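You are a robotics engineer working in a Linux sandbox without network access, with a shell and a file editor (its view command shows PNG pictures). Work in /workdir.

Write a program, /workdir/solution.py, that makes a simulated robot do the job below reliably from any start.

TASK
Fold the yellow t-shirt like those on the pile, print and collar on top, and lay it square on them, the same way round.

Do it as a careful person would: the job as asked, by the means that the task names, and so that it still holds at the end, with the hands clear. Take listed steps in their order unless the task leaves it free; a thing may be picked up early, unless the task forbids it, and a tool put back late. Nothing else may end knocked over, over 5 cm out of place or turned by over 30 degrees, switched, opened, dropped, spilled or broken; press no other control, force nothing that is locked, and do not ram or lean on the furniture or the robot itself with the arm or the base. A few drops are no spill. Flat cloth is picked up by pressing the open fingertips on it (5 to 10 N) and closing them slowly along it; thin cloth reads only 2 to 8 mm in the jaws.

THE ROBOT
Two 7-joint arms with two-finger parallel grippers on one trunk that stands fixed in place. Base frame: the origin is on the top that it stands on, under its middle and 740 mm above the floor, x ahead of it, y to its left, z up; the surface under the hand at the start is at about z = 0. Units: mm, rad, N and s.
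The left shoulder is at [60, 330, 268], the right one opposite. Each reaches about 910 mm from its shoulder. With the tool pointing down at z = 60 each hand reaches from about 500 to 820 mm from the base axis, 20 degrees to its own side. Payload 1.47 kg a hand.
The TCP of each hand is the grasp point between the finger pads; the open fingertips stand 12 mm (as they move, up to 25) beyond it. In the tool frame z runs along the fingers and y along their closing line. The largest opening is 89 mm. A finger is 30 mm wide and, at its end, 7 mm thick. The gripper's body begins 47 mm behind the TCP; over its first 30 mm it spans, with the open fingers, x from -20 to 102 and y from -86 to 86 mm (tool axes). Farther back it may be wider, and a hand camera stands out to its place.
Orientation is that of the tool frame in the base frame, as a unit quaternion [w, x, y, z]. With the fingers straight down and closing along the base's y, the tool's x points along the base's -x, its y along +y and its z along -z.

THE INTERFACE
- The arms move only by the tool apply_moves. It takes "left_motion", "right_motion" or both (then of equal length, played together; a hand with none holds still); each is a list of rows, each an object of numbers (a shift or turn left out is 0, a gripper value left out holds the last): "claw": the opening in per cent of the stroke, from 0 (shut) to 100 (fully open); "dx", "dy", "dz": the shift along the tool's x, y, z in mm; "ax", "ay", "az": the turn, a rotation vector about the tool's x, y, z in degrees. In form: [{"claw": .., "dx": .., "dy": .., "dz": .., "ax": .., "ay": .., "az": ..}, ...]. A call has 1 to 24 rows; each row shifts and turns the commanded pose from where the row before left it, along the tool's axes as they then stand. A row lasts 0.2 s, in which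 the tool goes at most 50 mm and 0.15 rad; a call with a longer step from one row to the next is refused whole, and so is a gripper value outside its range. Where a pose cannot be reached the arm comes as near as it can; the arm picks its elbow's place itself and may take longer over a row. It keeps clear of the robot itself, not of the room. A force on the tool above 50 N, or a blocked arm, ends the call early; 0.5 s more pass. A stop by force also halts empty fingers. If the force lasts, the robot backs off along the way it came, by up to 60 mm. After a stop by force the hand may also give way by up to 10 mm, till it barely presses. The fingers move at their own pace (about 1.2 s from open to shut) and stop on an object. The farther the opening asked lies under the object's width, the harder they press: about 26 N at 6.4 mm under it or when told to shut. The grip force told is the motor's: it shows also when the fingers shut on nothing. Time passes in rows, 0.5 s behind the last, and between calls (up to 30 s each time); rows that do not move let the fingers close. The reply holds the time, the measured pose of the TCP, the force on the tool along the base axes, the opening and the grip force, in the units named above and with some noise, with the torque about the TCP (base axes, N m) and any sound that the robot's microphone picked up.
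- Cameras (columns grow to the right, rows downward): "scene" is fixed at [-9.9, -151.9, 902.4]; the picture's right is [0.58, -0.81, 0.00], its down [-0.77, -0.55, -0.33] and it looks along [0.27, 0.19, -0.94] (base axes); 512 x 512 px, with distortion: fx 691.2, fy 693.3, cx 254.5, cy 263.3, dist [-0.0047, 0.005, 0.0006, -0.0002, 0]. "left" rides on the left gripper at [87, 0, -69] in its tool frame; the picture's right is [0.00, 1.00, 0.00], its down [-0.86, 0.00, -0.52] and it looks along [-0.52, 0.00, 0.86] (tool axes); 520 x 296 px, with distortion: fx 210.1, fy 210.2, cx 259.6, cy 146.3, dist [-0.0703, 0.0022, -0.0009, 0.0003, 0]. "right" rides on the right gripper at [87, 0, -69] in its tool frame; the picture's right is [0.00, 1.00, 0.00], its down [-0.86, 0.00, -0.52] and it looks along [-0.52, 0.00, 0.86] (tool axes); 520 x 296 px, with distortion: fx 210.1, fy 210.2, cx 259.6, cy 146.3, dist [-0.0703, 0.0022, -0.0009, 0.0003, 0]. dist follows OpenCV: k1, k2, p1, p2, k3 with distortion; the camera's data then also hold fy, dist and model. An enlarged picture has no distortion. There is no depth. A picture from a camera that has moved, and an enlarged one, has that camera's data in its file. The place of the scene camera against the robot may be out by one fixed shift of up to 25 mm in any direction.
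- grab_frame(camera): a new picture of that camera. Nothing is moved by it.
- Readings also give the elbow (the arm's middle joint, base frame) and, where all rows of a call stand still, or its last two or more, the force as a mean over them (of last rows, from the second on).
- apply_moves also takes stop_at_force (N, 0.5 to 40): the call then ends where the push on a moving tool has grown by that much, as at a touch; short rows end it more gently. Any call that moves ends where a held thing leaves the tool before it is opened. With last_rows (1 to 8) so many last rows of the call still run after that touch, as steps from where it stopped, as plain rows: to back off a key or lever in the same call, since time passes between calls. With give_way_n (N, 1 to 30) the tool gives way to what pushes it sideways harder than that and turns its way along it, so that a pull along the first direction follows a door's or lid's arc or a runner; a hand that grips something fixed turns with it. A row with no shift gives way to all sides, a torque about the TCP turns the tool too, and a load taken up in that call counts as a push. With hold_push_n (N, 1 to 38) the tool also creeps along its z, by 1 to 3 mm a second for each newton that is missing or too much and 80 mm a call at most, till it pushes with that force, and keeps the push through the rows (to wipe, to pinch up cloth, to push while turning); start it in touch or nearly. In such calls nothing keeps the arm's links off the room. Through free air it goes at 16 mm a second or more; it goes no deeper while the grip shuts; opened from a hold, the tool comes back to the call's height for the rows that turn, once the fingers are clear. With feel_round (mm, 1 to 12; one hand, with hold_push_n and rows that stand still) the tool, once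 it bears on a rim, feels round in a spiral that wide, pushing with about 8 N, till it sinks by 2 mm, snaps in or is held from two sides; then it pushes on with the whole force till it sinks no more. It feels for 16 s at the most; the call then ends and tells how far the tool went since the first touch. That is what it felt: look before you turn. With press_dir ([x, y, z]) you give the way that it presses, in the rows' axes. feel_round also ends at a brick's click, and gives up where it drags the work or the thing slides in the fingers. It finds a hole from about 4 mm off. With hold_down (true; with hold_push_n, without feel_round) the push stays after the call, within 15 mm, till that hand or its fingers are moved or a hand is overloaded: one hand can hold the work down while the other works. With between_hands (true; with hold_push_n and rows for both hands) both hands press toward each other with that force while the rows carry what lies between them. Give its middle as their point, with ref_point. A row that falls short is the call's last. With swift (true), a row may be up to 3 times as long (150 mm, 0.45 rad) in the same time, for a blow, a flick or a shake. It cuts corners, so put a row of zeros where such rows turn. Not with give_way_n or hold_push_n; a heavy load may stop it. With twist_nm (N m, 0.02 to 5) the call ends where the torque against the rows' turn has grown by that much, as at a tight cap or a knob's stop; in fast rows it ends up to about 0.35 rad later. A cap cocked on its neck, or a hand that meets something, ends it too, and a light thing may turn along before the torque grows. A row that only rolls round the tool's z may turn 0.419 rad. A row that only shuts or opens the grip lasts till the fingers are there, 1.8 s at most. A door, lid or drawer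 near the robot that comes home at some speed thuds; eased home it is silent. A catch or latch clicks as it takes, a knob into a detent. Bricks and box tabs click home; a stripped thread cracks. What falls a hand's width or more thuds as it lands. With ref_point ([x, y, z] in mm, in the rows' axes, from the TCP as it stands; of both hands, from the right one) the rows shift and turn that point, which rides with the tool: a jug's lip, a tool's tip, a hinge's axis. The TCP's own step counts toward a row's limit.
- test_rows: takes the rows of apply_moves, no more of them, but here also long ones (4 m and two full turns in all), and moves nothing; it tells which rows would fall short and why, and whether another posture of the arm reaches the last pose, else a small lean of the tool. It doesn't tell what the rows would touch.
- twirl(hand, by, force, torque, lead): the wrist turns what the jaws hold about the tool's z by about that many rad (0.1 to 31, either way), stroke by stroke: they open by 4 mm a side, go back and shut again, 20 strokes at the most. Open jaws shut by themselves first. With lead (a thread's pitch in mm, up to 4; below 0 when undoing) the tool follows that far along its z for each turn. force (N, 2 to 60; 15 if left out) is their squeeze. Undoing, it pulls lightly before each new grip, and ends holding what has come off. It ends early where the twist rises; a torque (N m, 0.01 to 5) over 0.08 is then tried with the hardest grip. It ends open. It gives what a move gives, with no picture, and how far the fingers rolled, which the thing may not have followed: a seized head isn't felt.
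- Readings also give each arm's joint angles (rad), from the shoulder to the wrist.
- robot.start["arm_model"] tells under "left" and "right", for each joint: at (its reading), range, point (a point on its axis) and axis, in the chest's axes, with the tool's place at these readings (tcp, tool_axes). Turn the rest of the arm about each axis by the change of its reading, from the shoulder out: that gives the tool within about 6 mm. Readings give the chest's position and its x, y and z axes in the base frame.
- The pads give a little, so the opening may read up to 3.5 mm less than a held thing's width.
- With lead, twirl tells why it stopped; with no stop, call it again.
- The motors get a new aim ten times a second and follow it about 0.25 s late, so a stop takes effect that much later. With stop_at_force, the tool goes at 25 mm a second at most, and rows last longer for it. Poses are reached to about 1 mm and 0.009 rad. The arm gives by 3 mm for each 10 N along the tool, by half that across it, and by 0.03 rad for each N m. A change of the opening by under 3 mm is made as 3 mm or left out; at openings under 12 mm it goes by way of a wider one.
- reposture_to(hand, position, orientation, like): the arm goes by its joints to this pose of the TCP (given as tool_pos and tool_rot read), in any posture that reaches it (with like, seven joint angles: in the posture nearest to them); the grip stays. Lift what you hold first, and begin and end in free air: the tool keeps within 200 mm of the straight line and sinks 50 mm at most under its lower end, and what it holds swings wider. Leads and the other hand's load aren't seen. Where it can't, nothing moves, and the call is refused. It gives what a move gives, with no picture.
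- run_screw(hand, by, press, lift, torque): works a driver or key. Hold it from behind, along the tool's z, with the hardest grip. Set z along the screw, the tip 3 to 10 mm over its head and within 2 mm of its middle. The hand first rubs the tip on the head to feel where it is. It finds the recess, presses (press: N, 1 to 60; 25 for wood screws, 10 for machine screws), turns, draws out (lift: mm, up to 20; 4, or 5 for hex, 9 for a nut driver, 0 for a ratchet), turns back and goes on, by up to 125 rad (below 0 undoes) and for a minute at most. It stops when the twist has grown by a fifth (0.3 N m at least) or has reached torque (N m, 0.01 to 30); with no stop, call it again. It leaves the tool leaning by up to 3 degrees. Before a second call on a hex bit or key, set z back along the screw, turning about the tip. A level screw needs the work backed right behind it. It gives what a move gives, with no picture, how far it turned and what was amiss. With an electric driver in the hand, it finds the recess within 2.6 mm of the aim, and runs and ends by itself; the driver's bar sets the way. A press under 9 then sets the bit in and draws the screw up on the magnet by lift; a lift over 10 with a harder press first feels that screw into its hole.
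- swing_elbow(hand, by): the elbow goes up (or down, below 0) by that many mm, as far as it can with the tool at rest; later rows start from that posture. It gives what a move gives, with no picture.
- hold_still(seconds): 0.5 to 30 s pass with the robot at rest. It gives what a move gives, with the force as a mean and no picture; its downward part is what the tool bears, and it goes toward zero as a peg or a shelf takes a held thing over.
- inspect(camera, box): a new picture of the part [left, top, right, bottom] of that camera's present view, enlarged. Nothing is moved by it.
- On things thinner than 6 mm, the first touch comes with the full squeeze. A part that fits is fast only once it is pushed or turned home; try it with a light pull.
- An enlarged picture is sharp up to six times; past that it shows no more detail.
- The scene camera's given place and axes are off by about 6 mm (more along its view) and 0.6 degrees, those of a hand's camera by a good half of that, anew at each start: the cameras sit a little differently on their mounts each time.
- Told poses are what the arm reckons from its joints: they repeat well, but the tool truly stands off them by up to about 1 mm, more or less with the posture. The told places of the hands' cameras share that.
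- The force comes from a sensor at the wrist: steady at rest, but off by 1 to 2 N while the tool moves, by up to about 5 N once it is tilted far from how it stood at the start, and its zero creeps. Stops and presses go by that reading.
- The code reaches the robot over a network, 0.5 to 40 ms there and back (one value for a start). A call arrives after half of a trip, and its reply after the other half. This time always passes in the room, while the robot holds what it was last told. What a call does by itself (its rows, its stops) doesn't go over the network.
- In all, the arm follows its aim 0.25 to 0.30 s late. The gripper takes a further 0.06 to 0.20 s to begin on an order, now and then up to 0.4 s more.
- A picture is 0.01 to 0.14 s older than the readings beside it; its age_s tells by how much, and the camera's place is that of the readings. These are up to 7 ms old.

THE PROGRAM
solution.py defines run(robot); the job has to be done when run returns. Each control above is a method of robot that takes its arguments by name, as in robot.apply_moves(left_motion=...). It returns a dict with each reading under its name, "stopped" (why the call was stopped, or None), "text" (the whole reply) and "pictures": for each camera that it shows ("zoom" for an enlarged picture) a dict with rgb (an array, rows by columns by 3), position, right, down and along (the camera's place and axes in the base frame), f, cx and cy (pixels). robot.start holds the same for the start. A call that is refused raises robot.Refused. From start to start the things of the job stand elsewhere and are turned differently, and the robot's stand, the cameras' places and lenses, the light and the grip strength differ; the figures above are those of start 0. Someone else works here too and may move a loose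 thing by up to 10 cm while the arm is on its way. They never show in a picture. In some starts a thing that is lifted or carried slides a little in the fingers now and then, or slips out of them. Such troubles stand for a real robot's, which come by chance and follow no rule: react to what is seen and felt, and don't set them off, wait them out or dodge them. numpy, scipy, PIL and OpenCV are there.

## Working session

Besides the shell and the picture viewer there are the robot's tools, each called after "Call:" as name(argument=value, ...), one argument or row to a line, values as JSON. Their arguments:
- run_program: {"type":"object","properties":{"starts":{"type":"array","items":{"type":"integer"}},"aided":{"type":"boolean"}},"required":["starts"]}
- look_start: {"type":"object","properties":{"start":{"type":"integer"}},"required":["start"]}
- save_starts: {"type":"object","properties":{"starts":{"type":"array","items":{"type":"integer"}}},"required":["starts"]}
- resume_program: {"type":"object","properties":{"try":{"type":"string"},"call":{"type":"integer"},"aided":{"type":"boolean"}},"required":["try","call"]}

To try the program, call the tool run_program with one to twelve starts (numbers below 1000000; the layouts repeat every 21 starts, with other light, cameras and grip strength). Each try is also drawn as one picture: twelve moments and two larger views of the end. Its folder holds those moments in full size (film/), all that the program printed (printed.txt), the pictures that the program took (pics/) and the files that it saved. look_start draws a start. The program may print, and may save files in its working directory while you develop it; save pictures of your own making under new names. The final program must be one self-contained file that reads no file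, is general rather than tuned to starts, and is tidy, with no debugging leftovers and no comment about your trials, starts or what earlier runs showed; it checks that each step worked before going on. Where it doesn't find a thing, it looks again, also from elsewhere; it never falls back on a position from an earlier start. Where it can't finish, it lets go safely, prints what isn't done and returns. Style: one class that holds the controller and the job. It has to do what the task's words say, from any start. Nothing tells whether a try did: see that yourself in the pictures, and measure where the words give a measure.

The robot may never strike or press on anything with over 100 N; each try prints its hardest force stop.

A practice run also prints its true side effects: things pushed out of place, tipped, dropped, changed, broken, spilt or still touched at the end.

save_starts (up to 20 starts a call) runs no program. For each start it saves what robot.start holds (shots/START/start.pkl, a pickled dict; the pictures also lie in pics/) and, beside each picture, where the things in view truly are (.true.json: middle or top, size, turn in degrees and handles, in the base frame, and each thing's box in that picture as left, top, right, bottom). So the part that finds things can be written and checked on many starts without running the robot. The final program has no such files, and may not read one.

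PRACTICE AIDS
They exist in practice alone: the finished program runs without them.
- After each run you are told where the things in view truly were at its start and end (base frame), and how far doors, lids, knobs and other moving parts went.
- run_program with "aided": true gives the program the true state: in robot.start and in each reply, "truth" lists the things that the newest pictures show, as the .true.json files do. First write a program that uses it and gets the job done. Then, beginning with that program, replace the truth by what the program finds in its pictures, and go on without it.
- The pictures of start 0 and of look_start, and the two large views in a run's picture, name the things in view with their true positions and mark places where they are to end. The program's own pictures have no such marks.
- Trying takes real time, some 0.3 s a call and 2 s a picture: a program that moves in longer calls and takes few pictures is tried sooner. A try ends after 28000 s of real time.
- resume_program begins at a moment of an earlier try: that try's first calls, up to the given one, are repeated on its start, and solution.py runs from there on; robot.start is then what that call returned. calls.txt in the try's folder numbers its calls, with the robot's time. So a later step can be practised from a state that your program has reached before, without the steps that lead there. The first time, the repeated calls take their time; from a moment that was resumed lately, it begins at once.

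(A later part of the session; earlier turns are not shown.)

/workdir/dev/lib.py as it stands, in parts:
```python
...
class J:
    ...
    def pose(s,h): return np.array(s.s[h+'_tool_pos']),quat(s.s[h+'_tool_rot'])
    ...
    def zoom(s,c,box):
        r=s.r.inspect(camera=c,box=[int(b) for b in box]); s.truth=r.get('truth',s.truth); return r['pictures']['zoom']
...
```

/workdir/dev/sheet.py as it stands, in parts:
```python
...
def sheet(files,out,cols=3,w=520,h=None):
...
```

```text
[17s t=14.8]  l:[399, 330, 32, 0, 0, 0] F[0.0, -0.1, -0.1] o67.0 r:[380, -220, 520, 0, 31, 0] F[0.2, -0.1, -0.1] o88.8
[19s t=16.6]  l:[400, 330, 20, 0, 0, 0] F[0.0, -0.4, 1.1] o67.0 r:[380, -220, 520, 0, 31, 0] F[0.1, 0.2, -0.2] o88.8
CAL 75 [399.8, 329.6, 19.5] [0.2, -0.2, 0.7] 67.0
[23s t=19.3]  l:[400, 330, 32, 0, 0, 0] F[0.0, -0.2, -0.1] o44.0 r:[380, -220, 520, 0, 31, 0] F[0.2, 0.2, -0.1] o88.8
[24s t=20.8]  l:[400, 330, 24, 0, 0, 0] F[-0.2, -0.1, 0.7] o44.0 r:[380, -220, 520, 0, 31, 0] F[0.2, 0.1, -0.2] o88.8
CAL 50 [399.9, 330.0, 23.9] [-0.1, 0.1, 0.2] 44.0
[27s t=23.4]  l:[400, 330, 31, 0, 0, 0] F[0.2, 0.0, 0.2] o26.6 r:[380, -220, 520, 0, 31, 0] F[0.1, 0.1, -0.2] o88.8
[29s t=24.9]  l:[400, 330, 25, 0, 0, 0] F[-0.1, -0.1, 0.8] o26.6 r:[380, -220, 520, 0, 31, 0] F[0.3, 0.2, 0.1] o88.8
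CAL 30 [400.3, 330.3, 25.1] [0.1, -0.3, 0.5] 26.6
[33s t=27.5]  l:[400, 330, 32, 0, 0, 0] F[0.0, -0.1, 0.0] o0.0 r:[380, -220, 520, 0, 31, 0] F[0.2, 0.1, -0.4] o88.8
[35s t=28.9]  l:[400, 330, 24, 0, 0, 0] F[-0.2, -0.3, 1.0] o0.0 r:[380, -220, 520, 0, 31, 0] F[0.1, -0.1, -0.3] o88.8
CAL 0 [399.7, 330.0, 24.5] [0.1, 0.0, 0.5] 0.0
[39s t=31.4]  l:[400, 330, 200, 0, 0, 0] F[0.2, 0.0, -0.2] o0.0 r:[380, -220, 520, 0, 31, 0] F[0.1, 0.2, 0.0] o88.8
[44s t=33.8]  l:[400, 330, 200, 0, 0, 0] F[0.1, -0.1, 0.0] o0.0 r:[309, -215, 100, 0, 0, 0] F[-0.2, -0.2, -0.2] o52.9
[163s t=37.9]  l:[400, 330, 200, 0, 0, 0] F[0.4, 0.0, 0.0] o0.0 r:[308, -216, 299, 0, 0, 0] F[0.0, -0.2, -0.7] o8.5
1798355194.9536333

start 13: the program ran to its end; ended at 39 s after 27 calls; force stops 0; side effects: kid tee is still touched; picture: runs/006_start13/film.png
truly, at the start (base frame, mm): yellow t-shirt middle [267.0, 328.0, 26.0], its own corners (two of the hem, then the upper outer ends) [[250.0, 338.0, 1.0], [273.0, 275.0, 1.0], [289.0, 236.0, 5.0], [215.0, 412.0, 1.0]], the middle of its top edge [246.0, 215.0, 1.0], 23% lying open; folded yellow t-shirt middle [213.0, 640.0, 52.0], turned 83.0 degrees; folded yellow t-shirt middle [208.0, 640.0, 31.0], turned 84.0 degrees; folded yellow t-shirt middle [214.0, 648.0, 10.0], turned 81.0 degrees
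truly, at the end (base frame, mm): yellow t-shirt middle [259.0, 334.0, 194.0], its own corners (two of the hem, then the upper outer ends) [[247.0, 366.0, 32.0], [239.0, 325.0, 33.0], [305.0, 300.0, 169.0], [189.0, 371.0, 157.0]], the middle of its top edge [252.0, 261.0, 169.0], 14% lying open; folded yellow t-shirt middle [213.0, 640.0, 52.0], turned 83.0 degrees; folded yellow t-shirt middle [208.0, 640.0, 31.0], turned 84.0 degrees; folded yellow t-shirt middle [214.0, 648.0, 10.0], turned 81.0 degrees
1, -0.75, 0.236, 1.997, 0.042, 1.351, 0.227]
left_elbow: [-103.1, 320.0, 517.0]
right_tool_pos: [380.1, -220.7, 520.0]
right_tool_rot: [-0.001, 0.963, 0.0, 0.269]
right_wrist_force: [0.1, 0.1, -0.1]
right_wrist_torque: [-0.01, 0.02, 0.01]
right_opening: 88.8
right_finger_force: 0.0
right_joint angles: [0.063, -0.745, 0.208, 2.0, 0.01, 1.346, 0.257]
right_elbow: [-100.9, -328.9, 518.1]
left joints allow a turn about the tool's z of: [4.014, -3.665]
right joints allow a turn about the tool's z of: [3.665, -4.014]
chest position: [0.1, -0.1, 267.8]
chest axes: [[1.0, 0.0, 0.0], [0.0, 1.0, 0.0], [0.0, 0.0, 1.0]]
[10s t=8.2]  l:[380, 220, 520, 0, 31, 0] F[0.1, 0.2, 0.0] o88.8 r:[299, -330, 40, 0, 0, 0] F[0.0, 0.1, 0.2] o88.8
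[11s t=9.7]  l:[380, 220, 520, 0, 31, 0] F[0.1, 0.1, 0.1] o88.8 r:[300, -330, 32, 0, 0, 0] F[0.0, 0.2, 0.0] o88.8
[13s t=12.0]  l:[380, 220, 520, 0, 31, 0] F[0.1, 0.1, 0.1] o88.8 r:[300, -330, 12, 0, 0, 0] F[0.4, -0.4, 0.7] o88.8
CAL 100 [299.7, -330.4, 12.1] [0.0, 0.1, 0.2] 88.8
[17s t=14.7]  l:[380, 220, 520, 0, 31, 0] F[0.0, 0.1, 0.2] o88.8 r:[300, -330, 32, 0, 0, 0] F[-0.2, 0.1, -0.1] o66.8
[19s t=16.5]  l:[380, 220, 520, 0, 31, 0] F[0.1, 0.2, 0.0] o88.8 r:[300, -330, 20, 0, 0, 0] F[0.2, 0.1, 1.5] o66.8
CAL 75 [299.8, -329.8, 19.5] [0.3, 0.0, 1.2] 66.8
[22s t=19.2]  l:[380, 220, 520, 0, 31, 0] F[0.0, 0.2, 0.1] o88.8 r:[300, -330, 31, 0, 0, 0] F[-0.2, 0.1, -0.2] o44.0
[24s t=20.7]  l:[380, 220, 520, 0, 31, 0] F[0.1, 0.2, 0.1] o88.8 r:[300, -330, 24, 0, 0, 0] F[0.3, 0.0, 0.6] o44.0
CAL 50 [300.2, -330.2, 23.6] [0.1, 0.0, 0.2] 44.0
[27s t=23.3]  l:[380, 220, 520, 0, 31, 0] F[0.0, 0.2, 0.1] o88.8 r:[300, -330, 32, 0, 0, 0] F[0.0, 0.2, 0.0] o26.8
[29s t=24.7]  l:[380, 220, 520, 0, 31, 0] F[0.0, 0.3, 0.0] o88.8 r:[300, -330, 25, 0, 0, 0] F[0.3, 0.2, 0.2] o26.8
CAL 30 [299.9, -329.7, 25.2] [0.1, 0.0, 0.4] 26.8
[32s t=27.3]  l:[380, 220, 520, 0, 31, 0] F[0.2, 0.2, 0.0] o88.8 r:[300, -330, 31, 0, 0, 0] F[0.1, 0.1, -0.2] o0.0
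[34s t=28.8]  l:[380, 220, 520, 0, 31, 0] F[-0.1, 0.1, 0.0] o88.8 r:[300, -330, 24, 0, 0, 0] F[0.0, 0.2, 0.9] o0.0
CAL 0 [300.1, -329.7, 24.3] [0.2, 0.2, 0.4] 0.0
[38s t=31.4]  l:[380, 220, 520, 0, 31, 0] F[0.0, 0.3, 0.0] o88.8 r:[300, -330, 200, 0, 0, 0] F[-0.2, 0.0, -0.6] o0.0
[49s t=34.8]  l:[267, 328, 101, 0, 0, 0] F[0.1, 0.1, 0.1] o52.8 r:[300, -330, 200, 0, 0, 0] F[0.1, 0.2, 0.0] o0.0
[175s t=39.0]  l:[267, 328, 300, 0, 0, 0] F[-0.2, 0.4, -0.8] o7.6 r:[300, -330, 200, 0, 0, 0] F[0.1, 0.1, -0.1] o0.0
1798355206.2675362

start 14: the program ran to its end; ended at 38 s after 27 calls; force stops 0; side effects: kid tee is still touched; picture: runs/006_start14/film.png
truly, at the start (base frame, mm): yellow t-shirt middle [295.0, 28.0, 26.0], its own corners (two of the hem, then the upper outer ends) [[279.0, 39.0, 1.0], [298.0, -25.0, 1.0], [311.0, -65.0, 5.0], [249.0, 116.0, 1.0]], the middle of its top edge [267.0, -83.0, 1.0], 24% lying open; folded yellow t-shirt middle [296.0, 491.0, 52.0], turned 98.0 degrees; folded yellow t-shirt middle [290.0, 480.0, 31.0], turned 99.0 degrees; folded yellow t-shirt middle [294.0, 487.0, 10.0], turned 96.0 degrees
truly, at the end (base frame, mm): yellow t-shirt middle [281.0, 35.0, 178.0], its own corners (two of the hem, then the upper outer ends) [[289.0, 71.0, 34.0], [284.0, 31.0, 26.0], [274.0, 10.0, 92.0], [216.0, 89.0, 153.0]], the middle of its top edge [253.0, -40.0, 152.0], 13% lying open
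.469]
left_elbow: [-77.0, 395.1, 524.1]
right_tool_pos: [379.6, -220.1, 520.9]
right_tool_rot: [0.0, 0.964, 0.0, 0.267]
right_wrist_force: [-0.2, 0.0, -0.2]
right_wrist_torque: [0.0, -0.04, 0.01]
right_opening: 88.8
right_finger_force: 0.2
right_joint angles: [-0.773, -0.974, 0.475, 1.955, 0.581, 1.541, -0.239]
right_elbow: [-78.2, -162.1, 471.1]
left joints allow a turn about the tool's z of: [4.014, -3.665]
right joints allow a turn about the tool's z of: [3.84, -4.014]
chest position: [0.1, 0.0, 267.9]
chest axes: [[1.0, 0.0, 0.0], [0.0, 1.0, 0.0], [0.0, 0.0, 1.0]]
[11s t=8.5]  l:[380, 220, 520, 0, 31, 0] F[-0.4, 0.0, -0.6] o88.8 r:[300, -331, 40, 0, 0, 0] F[0.0, 0.3, -0.2] o88.8
[13s t=10.1]  l:[380, 220, 520, 0, 31, 0] F[-0.3, 0.0, -0.6] o88.8 r:[301, -331, 33, 0, 0, 0] F[-0.1, 0.1, -0.1] o88.8
[15s t=12.4]  l:[380, 220, 520, 0, 31, 0] F[-0.6, 0.1, -0.6] o88.8 r:[300, -331, 12, 0, 0, 0] F[0.0, 0.3, 1.1] o88.8
CAL 100 [300.4, -330.9, 12.3] [-0.2, 0.6, 0.8] 88.8
[19s t=15.1]  l:[380, 220, 520, 0, 31, 0] F[-0.4, 0.1, -0.6] o88.8 r:[300, -330, 32, 0, 0, 0] F[-0.3, 0.0, -0.2] o66.7
[21s t=16.9]  l:[380, 220, 520, 0, 31, 0] F[-0.7, 0.1, -0.6] o88.8 r:[300, -330, 20, 0, 0, 0] F[0.1, -0.3, 1.1] o66.7
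CAL 75 [300.5, -330.1, 19.6] [0.0, -0.3, 0.9] 66.7
[25s t=19.5]  l:[380, 220, 520, 0, 31, 0] F[-0.4, 0.1, -0.7] o88.8 r:[300, -330, 32, 0, 0, 0] F[-0.2, 0.2, -0.3] o43.9
[26s t=21.0]  l:[380, 220, 520, 0, 31, 0] F[-0.4, 0.1, -0.8] o88.8 r:[300, -330, 24, 0, 0, 0] F[0.1, -0.2, 0.7] o43.9
CAL 50 [300.0, -329.8, 23.6] [0.1, -0.2, 0.4] 43.9
[29s t=23.7]  l:[380, 220, 520, 0, 31, 0] F[-0.5, 0.1, -0.8] o88.8 r:[300, -330, 32, 0, 0, 0] F[-0.1, 0.1, 0.0] o26.9
[31s t=25.1]  l:[380, 220, 520, 0, 31, 0] F[-0.3, 0.0, -0.8] o88.8 r:[300, -330, 25, 0, 0, 0] F[-0.2, 0.1, 0.8] o26.9
CAL 30 [299.9, -330.0, 25.2] [-0.3, 0.1, 0.7] 26.9
[34s t=27.7]  l:[380, 220, 520, 0, 31, 0] F[-0.4, 0.1, -0.7] o88.8 r:[300, -330, 32, 0, 0, 0] F[-0.1, 0.2, -0.1] o0.0
[36s t=29.2]  l:[380, 220, 520, 0, 31, 0] F[-0.4, 0.1, -0.8] o88.8 r:[300, -330, 24, 0, 0, 0] F[-0.2, 0.1, 0.5] o0.0
CAL 0 [299.8, -330.2, 24.3] [0.1, -0.2, 0.3] 0.0
[40s t=31.7]  l:[380, 220, 520, 0, 31, 0] F[-0.6, 0.0, -0.7] o88.8 r:[299, -330, 200, 0, 0, 0] F[0.0, 0.0, -0.2] o0.0
[46s t=33.8]  l:[380, 220, 520, 0, 31, 0] F[-0.3, 0.1, -0.8] o88.8 r:[294, 29, 100, 0, 0, 0] F[-0.2, 0.0, -0.2] o52.9
[199s t=38.4]  l:[380, 220, 520, 0, 31, 0] F[-0.6, 0.0, -0.8] o88.8 r:[294, 28, 300, 0, 0, 0] F[-0.1, 0.0, -0.3] o6.4
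1798355231.3945394
```

```bash
cd /workdir; cat tmp/load.txt | cut -d' ' -f1 | tr '\n' ' '; for d in $(ls -d runs/* | tail -12); do echo $d $(head -1 $d/printed.txt | cut -c1-14) $(tail -1 $d/printed.txt) $(tail -2 $d/printed.txt | head -1 | cut -c1-20); done
```

```text
0.00 0.00 0.00 0.00 0.00 0.00 0.00 0.00 0.00 0.00 0.00 0.08 0.07 0.07 0.06 0.06 0.05 0.05 0.04 0.04 0.04 0.03 0.03 0.03 0.02 0.02 0.02 0.10 0.09 0.08 0.08 0.07 0.06 0.06 0.05 0.05 0.05 0.04 0.04 0.03 runs/006_start0 1798355053.272 1798355249.2973764 ['stops so far
runs/006_start1 1798355031.046 1798355221.961416 [191s t=39.6] l:[21
runs/006_start10 1798355031.536 1798355194.9536333 [163s t=37.9] l:[40
runs/006_start13 1798355031.056 1798355206.2675362 [175s t=39.0] l:[26
runs/006_start14 1798355032.083 1798355231.3945394 [199s t=38.4] l:[38
runs/006_start2 1798355057.926 1798355231.9966328 ['hardest pres
runs/006_start3 1798355055.131 1798355228.7360713 ['stops so far
runs/006_start4 1798355057.340 1798355238.94812 [182s t=38.8] l:[37
runs/006_start5 1798355031.057 1798355303.7867157 [273s t=41.1] l:[38
runs/006_start6 1798355032.065 1798355199.5190055 ['hardest pres
runs/006_start7 1798355057.522 1798355244.5423567 [187s t=38.3] l:[38
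runs/006_start9 1798355058.739 1798355246.3728437 ['the left upp
```

```bash
cd /workdir; for s in 2 3 6 9; do echo == $s; head -22 runs/006_start$s/printed.txt | grep -E "leant|elbow|joint ang|^\[" | cut -c1-250; done; python3 - <<'E'
import sys;sys.path.insert(0,'dev')
from sheet import *
fs=[]
for s in (2,3,9,13,1,8):
    fs+=sorted(glob.glob(f'runs/006_start{s}/pics/00[23]_*.png'))[:2]
fs+=sorted(glob.glob(f'runs/006_start1/pics/0[012]*_right.png'))[-2:]
sheet(fs,'tmp/a.png',3,520)
E
```

```text
== 2
[5s t=5.2]  l:[381, 219, 520, 0, 31, 0] F[-0.4, -0.6, 0.2] o88.7 r:[379, -220, 520, 0, 31, 0] F[1.2, 0.9, 0.3] o88.7
left_joint angles: [0.3, -0.716, 0.099, 1.991, -0.138, 1.36, 0.384]
left_elbow: [-86.9, 370.0, 524.0]
right_joint angles: [0.227, -0.726, 0.134, 1.998, -0.091, 1.353, 0.349]
right_elbow: [-93.1, -357.9, 522.1]
== 3
[5s t=5.2]  l:[381, 220, 520, 0, 31, 0] F[-0.5, -1.0, 0.5] o88.7 r:[381, -221, 520, 0, 31, 0] F[0.0, -0.1, 0.0] o88.7
left_joint angles: [0.485, -0.705, 0.009, 1.984, -0.246, 1.386, 0.48]
left_elbow: [-73.1, 399.0, 524.9]
right_joint angles: [0.051, -0.744, 0.213, 1.997, 0.019, 1.349, 0.25]
right_elbow: [-101.1, -327.0, 518.0]
== 6
[5s t=5.2]  l:[379, 219, 521, 0, 31, 0] F[-0.1, -0.3, -0.3] o88.8 r:[380, -220, 520, 0, 31, 0] F[-0.4, 0.9, 0.4] o88.8
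left_joint angles: [0.164, -0.733, 0.162, 2.0, -0.051, 1.347, 0.307]
left_elbow: [-97.1, 347.0, 520.1]
right_joint angles: [0.297, -0.719, 0.099, 1.995, -0.134, 1.36, 0.389]
right_elbow: [-87.8, -369.9, 522.9]
== 9
[5s t=5.2]  l:[380, 219, 520, 0, 31, 0] F[-0.3, 0.0, 0.7] o88.8 r:[380, -220, 520, 0, 31, 0] F[-0.1, 0.3, 0.1] o88.8
left_joint angles: [-0.037, -0.756, 0.255, 1.993, 0.075, 1.354, 0.204]
left_elbow: [-103.0, 311.1, 516.1]
right_joint angles: [0.204, -0.731, 0.145, 2.004, -0.08, 1.347, 0.34]
right_elbow: [-95.0, -353.9, 521.0]
```

View /workdir/tmp/a.png

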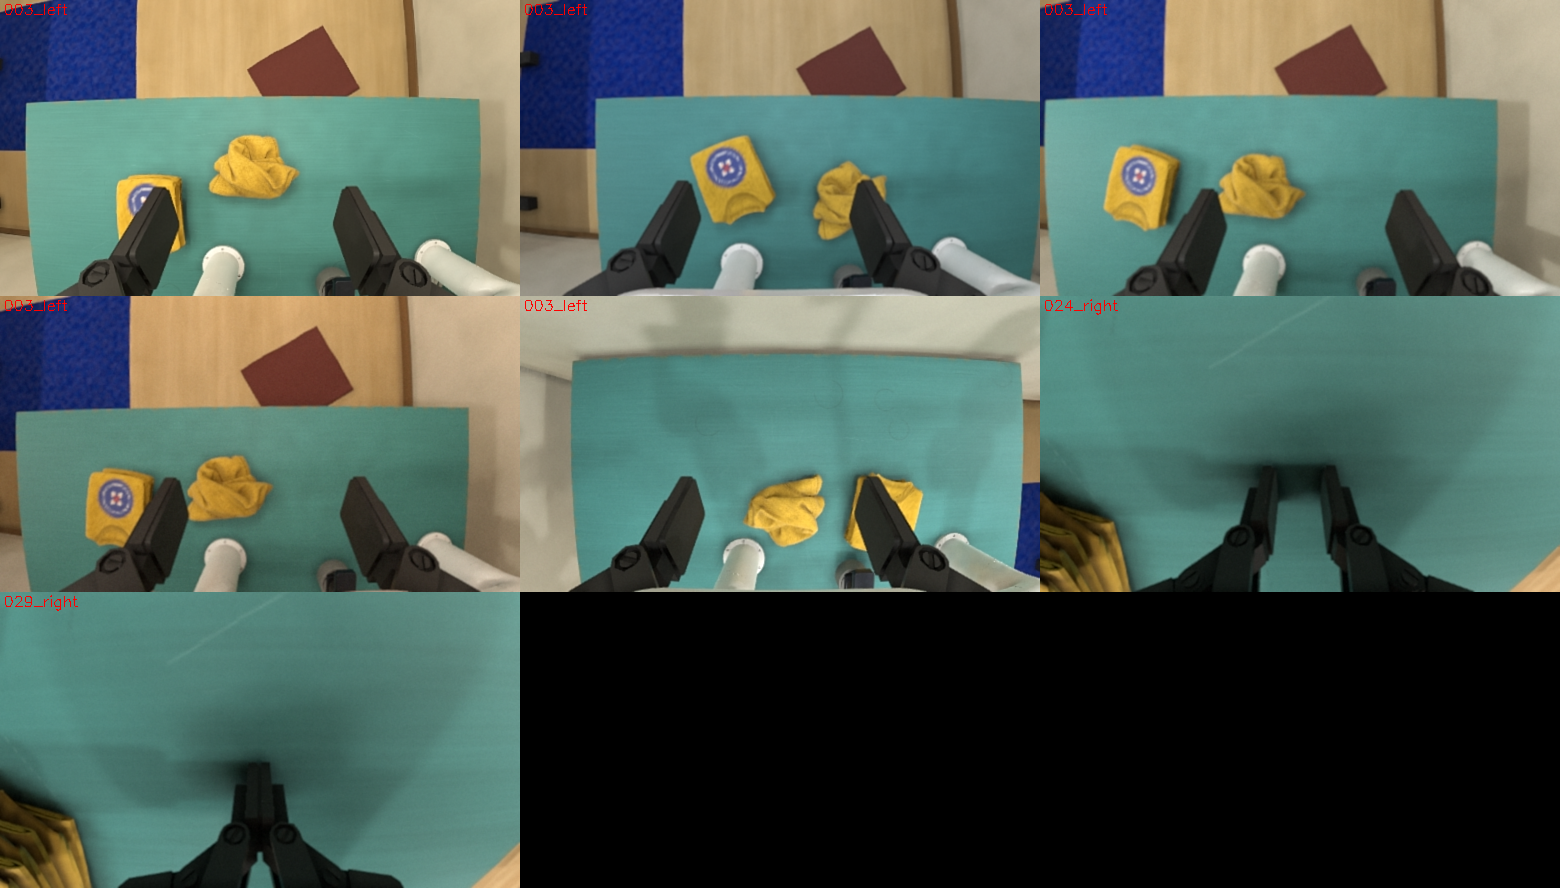

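```bash
cd /workdir; cat >> dev/base.py <<'E'
    def corners(s,tag=''):
        t=s.true(); print(tag,'TRUE H1 H2 S1 S2',[[int(v) for v in c] for c in t['own_corners']],'neck',[int(v) for v in t['neck']],'open',t['lies_open'],flush=True)
        return np.array(t['own_corners']+[t['neck']])
def wrist_of(pose):
    R=turn_of(pose); return pose[:3]-R.apply([76,0,247])
def arm_state(h,pose):
    "distance shoulder-wrist, elbow x"
    w=wrist_of(pose)-SHOULDER[h]; D=norm(w); r=norm(w[:2])
    a=np.arccos(np.clip((297.7**2+D*D-351.2**2)/(2*297.7*D),-1,1))+np.arctan2(w[2],r)
    return D,60+297.7*np.cos(a)*w[0]/r
def tip(claw): return float(np.interp(claw,[0,15,30,50,75,100],[24.6,25.3,25.4,23.9,19.7,12.5]))
E
python3 - <<'E'
import sys;sys.path.insert(0,'/workdir/dev')
from base import *
print(arm_state('left',P((380,220),520,0,(31,0))),arm_state('right',P((380,-220),520,0,(31,0))))
print(arm_state('left',P((480,150),520,0,(25,0))),arm_state('left',P((450,150),520,-30,(25,0))))
for z in (600,700,800):
  for l in (30,45,60,75,90):
    print(z,l,[np.round(arm_state('left',P((x,y),z,heading(A(x-60,y-330)),unit(heading(A(x-60,y-330)))*l))).tolist() for x,y in ((350,330),(450,330),(350,0),(450,0),(350,-200))])
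E
```

```text
(456.7911865617788, np.float64(-47.933206083913035)) (456.7911865617788, np.float64(-47.933206083913035))
(538.6853885381732, np.float64(48.82294954270314)) (521.5022530091805, np.float64(18.854808874626656))
600 30 [[518.0, -87.0], [546.0, -14.0], [566.0, 40.0], [601.0, 92.0], [656.0, 150.0]]
600 45 [[457.0, -141.0], [481.0, -75.0], [500.0, -3.0], [534.0, 36.0], [588.0, 91.0]]
600 60 [[392.0, -180.0], [413.0, -119.0], [432.0, -32.0], [468.0, 1.0], [525.0, 66.0]]
600 75 [[324.0, -205.0], [348.0, -143.0], [370.0, -47.0], [410.0, -13.0], [473.0, 58.0]]
600 90 [[260.0, -217.0], [293.0, -146.0], [320.0, -45.0], [368.0, -6.0], [439.0, 64.0]]
700 30 [[616.0, 6.0], [640.0, 102.0], [657.0, 135.0], [688.0, 166.0], [736.0, 141.0]]
700 45 [[556.0, -78.0], [576.0, -10.0], [592.0, 41.0], [621.0, 94.0], [669.0, 140.0]]
700 60 [[491.0, -134.0], [509.0, -73.0], [524.0, -3.0], [554.0, 34.0], [603.0, 90.0]]
700 75 [[424.0, -170.0], [443.0, -111.0], [460.0, -28.0], [492.0, 5.0], [546.0, 69.0]]
700 90 [[359.0, -190.0], [384.0, -126.0], [405.0, -36.0], [443.0, -1.0], [504.0, 65.0]]
800 30 [[715.0, 102.0], [736.0, 141.0], [751.0, 125.0], [778.0, 154.0], [821.0, 132.0]]
800 45 [[656.0, 88.0], [673.0, 132.0], [686.0, 120.0], [711.0, 150.0], [753.0, 131.0]]
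800 60 [[591.0, -56.0], [606.0, 10.0], [619.0, 55.0], [644.0, 123.0], [687.0, 133.0]]
800 75 [[523.0, -117.0], [539.0, -56.0], [553.0, 8.0], [580.0, 47.0], [627.0, 102.0]]
800 90 [[458.0, -149.0], [478.0, -87.0], [495.0, -12.0], [527.0, 24.0], [579.0, 82.0]]
```

```bash
cd /workdir; cat >> dev/base.py <<'E'
def arm_state(h,pose):
    "distance shoulder-wrist, rearmost elbow x"
    z=turn_of(pose).apply([0,0,1]); hub=pose[:3]-247*z-SHOULDER[h]
    out=A(*unit(heading(hub)),0); u=out*abs(z[2])+A(0,0,1)*(z@out); u=u-z*(u@z)+1e-6*A(0,0,1)
    w=hub-76*u/norm(u); D=norm(w); a=w/D
    c=np.clip((297.7**2+D*D-351.2**2)/(2*297.7*D),-1,1); up=A(0,0,1)-a*a[2]; up/=norm(up); side=np.cross(a,up)
    t=np.radians([-35,0,35])
    return D,60+297.7*np.min(c*a[0]+np.sqrt(1-c*c)*(np.cos(t)*up[0]+np.sin(t)*side[0]))
def reach(h,xy,z,yaw=None,least=0):
    r=heading(A(*xy[:2])-SHOULDER[h][:2]); yaw=r if yaw is None else r+wrap(yaw-r)
    for l in range(least,95,3):
        p=P(xy,z,yaw,unit(r)*l)
        if arm_state(h,p)[0]<630: break
    return p
E
cat > solution.py <<'E'
import sys; sys.path.insert(0,'/workdir/dev')
from base import *
def run(robot):
    j=Base(robot)
    j.move(dict(left=P((450,200),450,0,(20,0)),right=P((450,-200),450,0,(20,0))))
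    j.pic('left');j.pic('right')
    c=j.corners(); print(c[3],j.now['left_elbow'],j.now['right_elbow'],arm_state('left',j.aim['left']))
    d=c[3,:2]-A(*j.true()['centre'][:2]); d/=norm(d); g=c[3,:2]-d*20
    yaw=wrap(heading(d)+60,180)-60
    j.move(dict(left=P(g,60,yaw),left_claw=45))
    j.pic('left')
    j.move(dict(left=P(g,34,yaw)))
    j.move(dict(left=P(g,15,yaw),step=5),stop_at_force=4)
    j.move(dict(left_claw=0),hold_push_n=7)
    j.pic('left')
    top=reach('left',(380,0),680); print(top,arm_state('left',top))
    j.move(dict(left=P(g,200,yaw)),dict(left=top,right=P((380,-480),350,90,(0,70))))
    j.corners()
    print(j.now['left_elbow'],j.now['right_elbow'])
    j.pic('right');j.pic('left');j.pic('scene');j.corners()
    j.now=robot.hold_still(seconds=1);j.log()
    j.pic('right');j.corners()
E
```

```text
(no output)
```

Call:
run_program(
  starts=[4],
  aided=true,
)

```text
start 4: the program ran to its end; ended at 19 s after 15 calls; force stops 0; side effects: kid tee is still touched; picture: runs/007_start4/film.png
truly, at the start (base frame, mm): yellow t-shirt middle [306.0, -7.0, 26.0], its own corners (two of the hem, then the upper outer ends) [[288.0, -4.0, 1.0], [331.0, -55.0, 1.0], [358.0, -87.0, 5.0], [229.0, 54.0, 1.0]], the middle of its top edge [326.0, -121.0, 1.0], 24% lying open; folded yellow t-shirt middle [351.0, 310.0, 52.0], turned 89.0 degrees; folded yellow t-shirt middle [344.0, 305.0, 31.0], turned 90.0 degrees; folded yellow t-shirt middle [351.0, 314.0, 10.0], turned 88.0 degrees
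truly, at the end (base frame, mm): yellow t-shirt middle [417.0, -35.0, 544.0], its own corners (two of the hem, then the upper outer ends) [[393.0, 4.0, 462.0], [454.0, -19.0, 368.0], [446.0, -54.0, 359.0], [379.0, 2.0, 639.0]], the middle of its top edge [390.0, -100.0, 512.0], 12% lying open
[6s t=5.2]  l:[449, 200, 451, 0, 20, 0] F[0.0, 0.1, -0.2] o88.8 r:[450, -200, 450, 0, 20, 0] F[-0.1, -0.3, 0.0] o88.8
 TRUE H1 H2 S1 S2 [[288, -4, 1], [331, -55, 1], [358, -87, 5], [229, 54, 1]] neck [326, -121, 1] open 0.24
[229.  54.   1.] [-16.9, 341.0, 554.9] [-1.9, -377.0, 554.8] (468.6748040908444, np.float64(-29.178548969900206))
[25s t=8.7]  l:[245, 41, 60, -38, 0, 0] F[0.0, 0.4, 0.3] o39.9 r:[449, -200, 450, 0, 20, 0] F[-0.1, -0.2, 0.0] o88.8
[43s t=10.3]  l:[245, 41, 34, -38, 0, 0] F[0.2, 0.4, 1.1] o39.9 r:[449, -200, 450, 0, 20, 0] F[-0.2, 0.0, 0.0] o88.8
[56s t=11.5]  l:[245, 40, 30, -38, 0, 0] F[-0.4, 0.0, 2.3] o39.9 r:[449, -200, 450, 0, 20, 0] F[-0.3, -0.3, 0.0] o88.8
[77s t=13.2]  l:[246, 40, 31, -38, 0, 0] F[0.3, 0.7, 5.8] o7.2 r:[449, -200, 450, 0, 20, 0] F[-0.3, -0.2, -0.1] o88.8
[380.           0.         680.         -45.881404    25.0612501
 -25.84441416] (621.0291068260681, np.float64(52.74162651977387))
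[122s t=17.6]  l:[380, -1, 678, -46, 25, -26] F[0.0, 0.0, -0.4] o6.9 r:[379, -481, 350, 90, 0, 70] F[0.4, -1.1, -0.2] o88.8
 TRUE H1 H2 S1 S2 [[289, -5, 1], [331, -55, 1], [358, -87, 6], [226, 56, 2]] neck [322, -117, 2] open 0.24
[78.1, 305.0, 563.9] [-22.2, -601.1, 359.8]
 TRUE H1 H2 S1 S2 [[390, 3, 463], [453, -20, 368], [443, -54, 360], [379, 2, 640]] neck [388, -99, 513] open 0.12
[140s t=19.1]  l:[380, -1, 677, -46, 25, -26] F[-0.1, 0.5, -0.6] o6.9 r:[379, -481, 350, 90, 0, 70] F[0.5, -1.1, 0.1] o88.8
 TRUE H1 H2 S1 S2 [[393, 4, 462], [454, -19, 368], [446, -54, 359], [379, 2, 639]] neck [390, -100, 512] open 0.12
```

```bash
cd /workdir; cut -c1-200 $(ls -d runs/* | tail -1)/printed.txt | head -12; python3 dev/sheet.py last
```

```text
[6s t=5.2]  l:[449, 200, 451, 0, 20, 0] F[0.0, 0.1, -0.2] o88.8 r:[450, -200, 450, 0, 20, 0] F[-0.1, -0.3, 0.0] o88.8
 TRUE H1 H2 S1 S2 [[288, -4, 1], [331, -55, 1], [358, -87, 5], [229, 54, 1]] neck [326, -121, 1] open 0.24
[229.  54.   1.] [-16.9, 341.0, 554.9] [-1.9, -377.0, 554.8] (468.6748040908444, np.float64(-29.178548969900206))
[25s t=8.7]  l:[245, 41, 60, -38, 0, 0] F[0.0, 0.4, 0.3] o39.9 r:[449, -200, 450, 0, 20, 0] F[-0.1, -0.2, 0.0] o88.8
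[43s t=10.3]  l:[245, 41, 34, -38, 0, 0] F[0.2, 0.4, 1.1] o39.9 r:[449, -200, 450, 0, 20, 0] F[-0.2, 0.0, 0.0] o88.8
[56s t=11.5]  l:[245, 40, 30, -38, 0, 0] F[-0.4, 0.0, 2.3] o39.9 r:[449, -200, 450, 0, 20, 0] F[-0.3, -0.3, 0.0] o88.8
[77s t=13.2]  l:[246, 40, 31, -38, 0, 0] F[0.3, 0.7, 5.8] o7.2 r:[449, -200, 450, 0, 20, 0] F[-0.3, -0.2, -0.1] o88.8
[380.           0.         680.         -45.881404    25.0612501
 -25.84441416] (621.0291068260681, np.float64(52.74162651977387))
[122s t=17.6]  l:[380, -1, 678, -46, 25, -26] F[0.0, 0.0, -0.4] o6.9 r:[379, -481, 350, 90, 0, 70] F[0.4, -1.1, -0.2] o88.8
 TRUE H1 H2 S1 S2 [[289, -5, 1], [331, -55, 1], [358, -87, 6], [226, 56, 2]] neck [322, -117, 2] open 0.24
[78.1, 305.0, 563.9] [-22.2, -601.1, 359.8]
```

View /workdir/tmp/a.png

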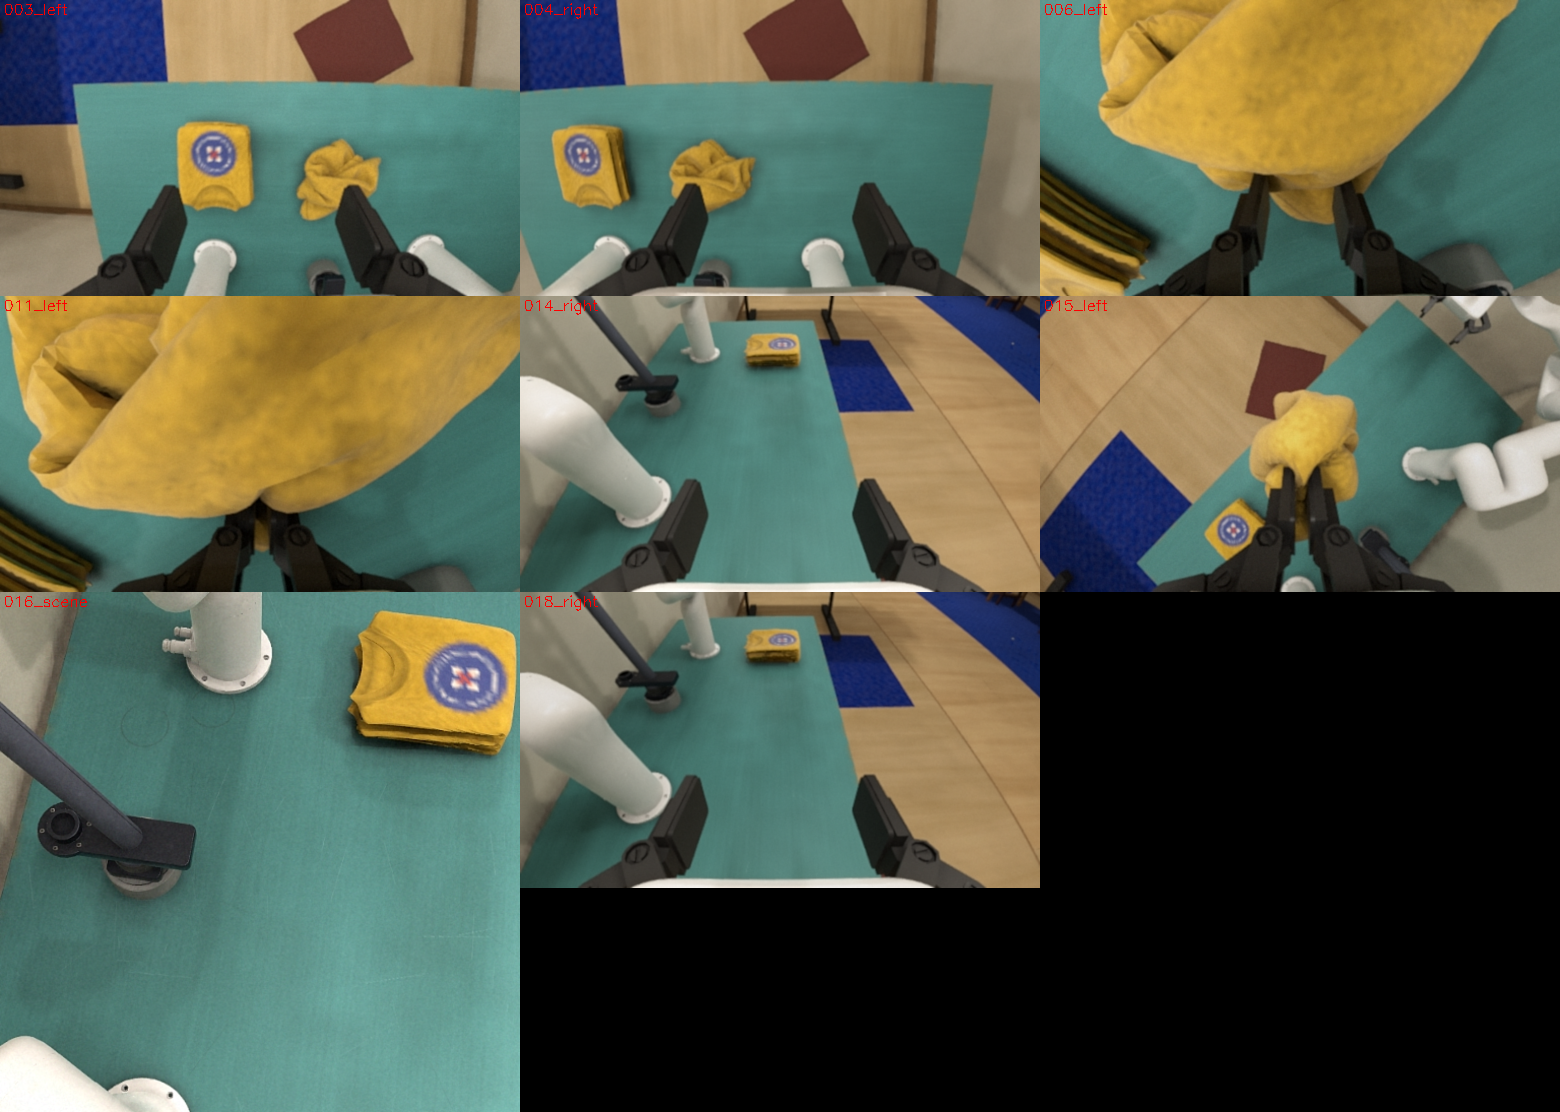

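```bash
cd /workdir; tail -4 runs/007_start4/calls.txt; cat > solution.py <<'E'
import sys; sys.path.insert(0,'/workdir/dev')
from base import *
def run(robot):
    j=Base(robot)
    j.move(dict(right=P((440,-380),400,90,(0,105)),right_claw=100))
    j.pic('right'); c=j.corners(); print(j.now['right_elbow'],j.now['right_joint angles'])
    low=c[np.argmin(c[:,2])]
    j.move(dict(right=P(low[:2]+A(0,-120),low[2]+12,90,(0,90))))
    j.pic('right')
    j.move(dict(right=P(low[:2]+A(0,5),low[2]+12,90,(0,90))))
    j.pic('right')
    j.move(dict(right_claw=0))
    j.pic('right')
    j.move(dict(left_claw=100,rows=3),dict(left=P((420,380),450,-90,(0,-100)),right=P((400,-20),720,90,(10,70))))
    j.pic('left'); c=j.corners(); print(j.now['right_elbow'],j.now['left_elbow'])
    j.pic('right')
E
```

```text
12 17.6 s grab_frame
13 17.6 s grab_frame
14 19.1 s hold_still
15 19.2 s grab_frame
```

Call:
resume_program(
  try="007_start4",
  call=14,
  aided=true,
)

```text
start 4: the program ran to its end; ended at 31 s after 11 calls; force stops 0; side effects: kid tee is still touched; picture: runs/008_start4/film.png
truly, at the start (base frame, mm): yellow t-shirt middle [306.0, -7.0, 26.0], its own corners (two of the hem, then the upper outer ends) [[288.0, -4.0, 1.0], [331.0, -55.0, 1.0], [358.0, -87.0, 5.0], [229.0, 54.0, 1.0]], the middle of its top edge [326.0, -121.0, 1.0], 24% lying open; folded yellow t-shirt middle [351.0, 310.0, 52.0], turned 89.0 degrees; folded yellow t-shirt middle [344.0, 305.0, 31.0], turned 90.0 degrees; folded yellow t-shirt middle [351.0, 314.0, 10.0], turned 88.0 degrees
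truly, at the end (base frame, mm): yellow t-shirt middle [378.0, -13.0, 496.0], its own corners (two of the hem, then the upper outer ends) [[433.0, 15.0, 280.0], [432.0, -27.0, 427.0], [400.0, -22.0, 714.0], [334.0, -20.0, 307.0]], the middle of its top edge [331.0, -78.0, 545.0], 10% lying open; folded yellow t-shirt middle [351.0, 310.0, 52.0], turned 89.0 degrees; folded yellow t-shirt middle [344.0, 305.0, 31.0], turned 90.0 degrees
[18s t=20.7]  l:[380, -1, 677, -46, 25, -26] F[-0.2, 0.4, -0.7] o6.9 r:[440, -380, 401, 90, 0, 105] F[0.2, -1.8, 0.2] o88.8
 TRUE H1 H2 S1 S2 [[392, 3, 462], [452, -19, 368], [445, -55, 359], [379, 2, 639]] neck [390, -100, 513] open 0.12
[16.1, -624.0, 287.9] [1.248, -1.529, -1.421, 2.124, 0.361, 1.316, -1.527]
[37s t=22.3]  l:[380, -1, 677, -46, 25, -26] F[0.0, 0.4, -0.5] o6.9 r:[444, -175, 372, 90, 0, 90] F[0.4, -1.6, -0.4] o88.8
[52s t=23.5]  l:[380, -1, 677, -46, 25, -26] F[-0.3, 0.3, -0.7] o6.9 r:[444, -50, 373, 90, 0, 90] F[0.7, -1.2, 0.0] o88.8
[86s t=26.3]  l:[380, -1, 677, -46, 25, -26] F[-0.2, 0.2, -0.6] o6.9 r:[444, -50, 373, 90, 0, 90] F[0.5, -1.3, 0.1] o2.7
[134s t=31.4]  l:[422, 380, 450, -90, 0, -100] F[-0.4, 0.5, -0.1] o88.8 r:[398, -22, 722, 90, 10, 71] F[0.2, -1.0, -0.5] o2.7
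 TRUE H1 H2 S1 S2 [[433, 14, 280], [433, -27, 427], [400, -22, 715], [334, -20, 307]] neck [331, -79, 546] open 0.1
[96.9, -447.0, 539.0] [4.8, 556.9, 451.9]
```

```bash
cd /workdir; python3 dev/sheet.py last; ls runs | tail -2
```

```text
007_start4
008_start4
```

View /workdir/tmp/a.png

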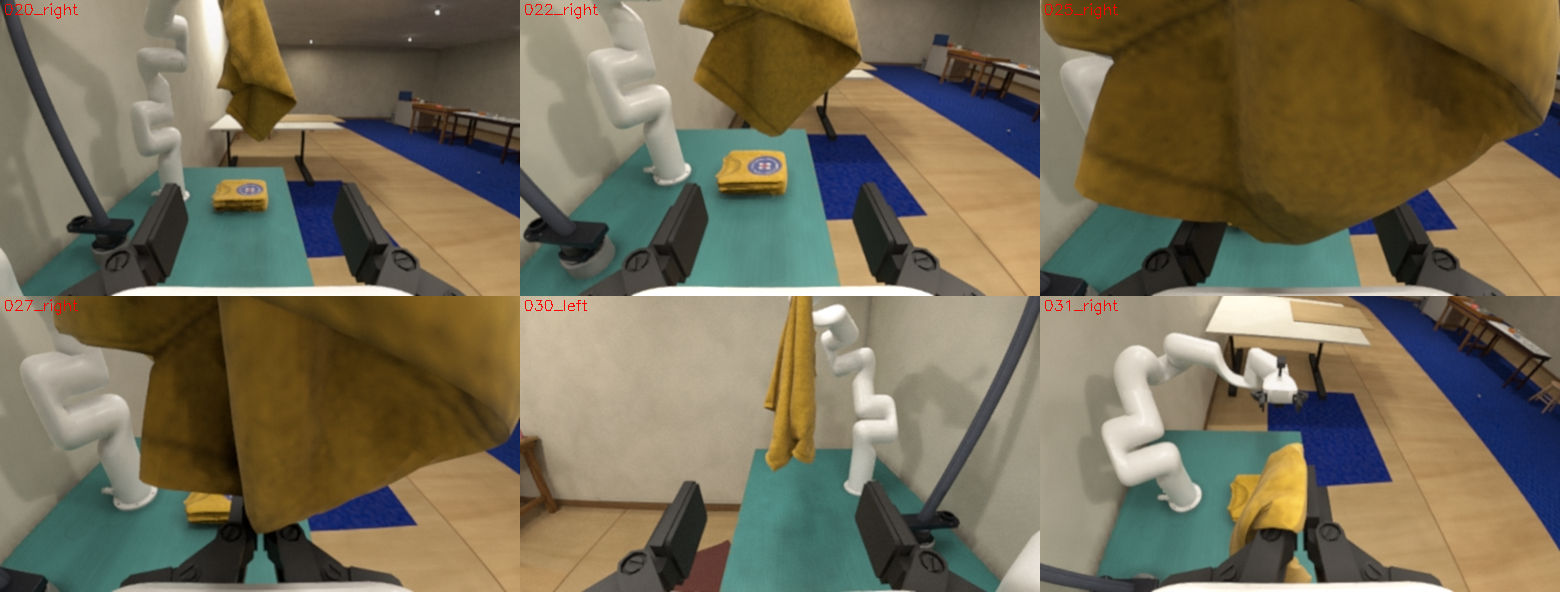

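```bash
cd /workdir; tail -3 runs/008_start4/calls.txt; cat > solution.py <<'E'
import sys; sys.path.insert(0,'/workdir/dev')
from base import *
def run(robot):
    j=Base(robot)
    j.pic('left'); c=j.corners(); low=c[3]
    j.move(dict(left=P(low[:2]+A(0,120),low[2]+10,-90,(0,-90))),dict(left=P(low[:2]+A(0,0),low[2]+10,-90,(0,-90))))
    j.pic('left')
    j.move(dict(left_claw=0))
    j.pic('left')
    j.move(dict(left=P((330,90),450,-90,(0,-60)),right=P((330,-270),450,90,(0,60))))
    j.move(dict(left=P((330,120),450,-90,(0,-60)),right=P((330,-300),450,90,(0,60)),step=10))
    j.pic('left'); j.pic('right'); j.pic('scene'); j.corners()
    j.move(dict(left=P((190,120),370,-90,(0,-50)),right=P((190,-300),370,90,(0,50))),
       dict(left=P((200,120),300,-90,(0,-50)),right=P((200,-300),300,90,(0,50))),
       dict(left=P((480,120),40,-90,(0,-40)),right=P((480,-300),40,90,(0,40)),step=35))
    j.pic('left'); j.pic('right'); j.pic('scene'); j.corners()
    j.move(dict(left_claw=50,right_claw=50,rows=4),dict(left=P((480,170),110,-90,(0,-40)),right=P((480,-350),110,90,(0,40))),
        dict(left=P((450,300),350,-30,(0,0)),right=P((440,-90),480,0,(25,0)),right_claw=100))
    j.pic('right'); j.zoom('right',[140,80,380,240]);j.pic('scene'); j.corners()
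E
```

```text
23 31.4 s apply_moves
24 31.4 s grab_frame
25 31.4 s grab_frame
```

Call:
resume_program(
  try="008_start4",
  call=26,
  aided=true,
)

```text
refused: call: 1 to 25 in that try
```

```bash
cd /workdir; python3 dev/sheet.py last; ls runs | tail -2
```

```text
007_start4
008_start4
```

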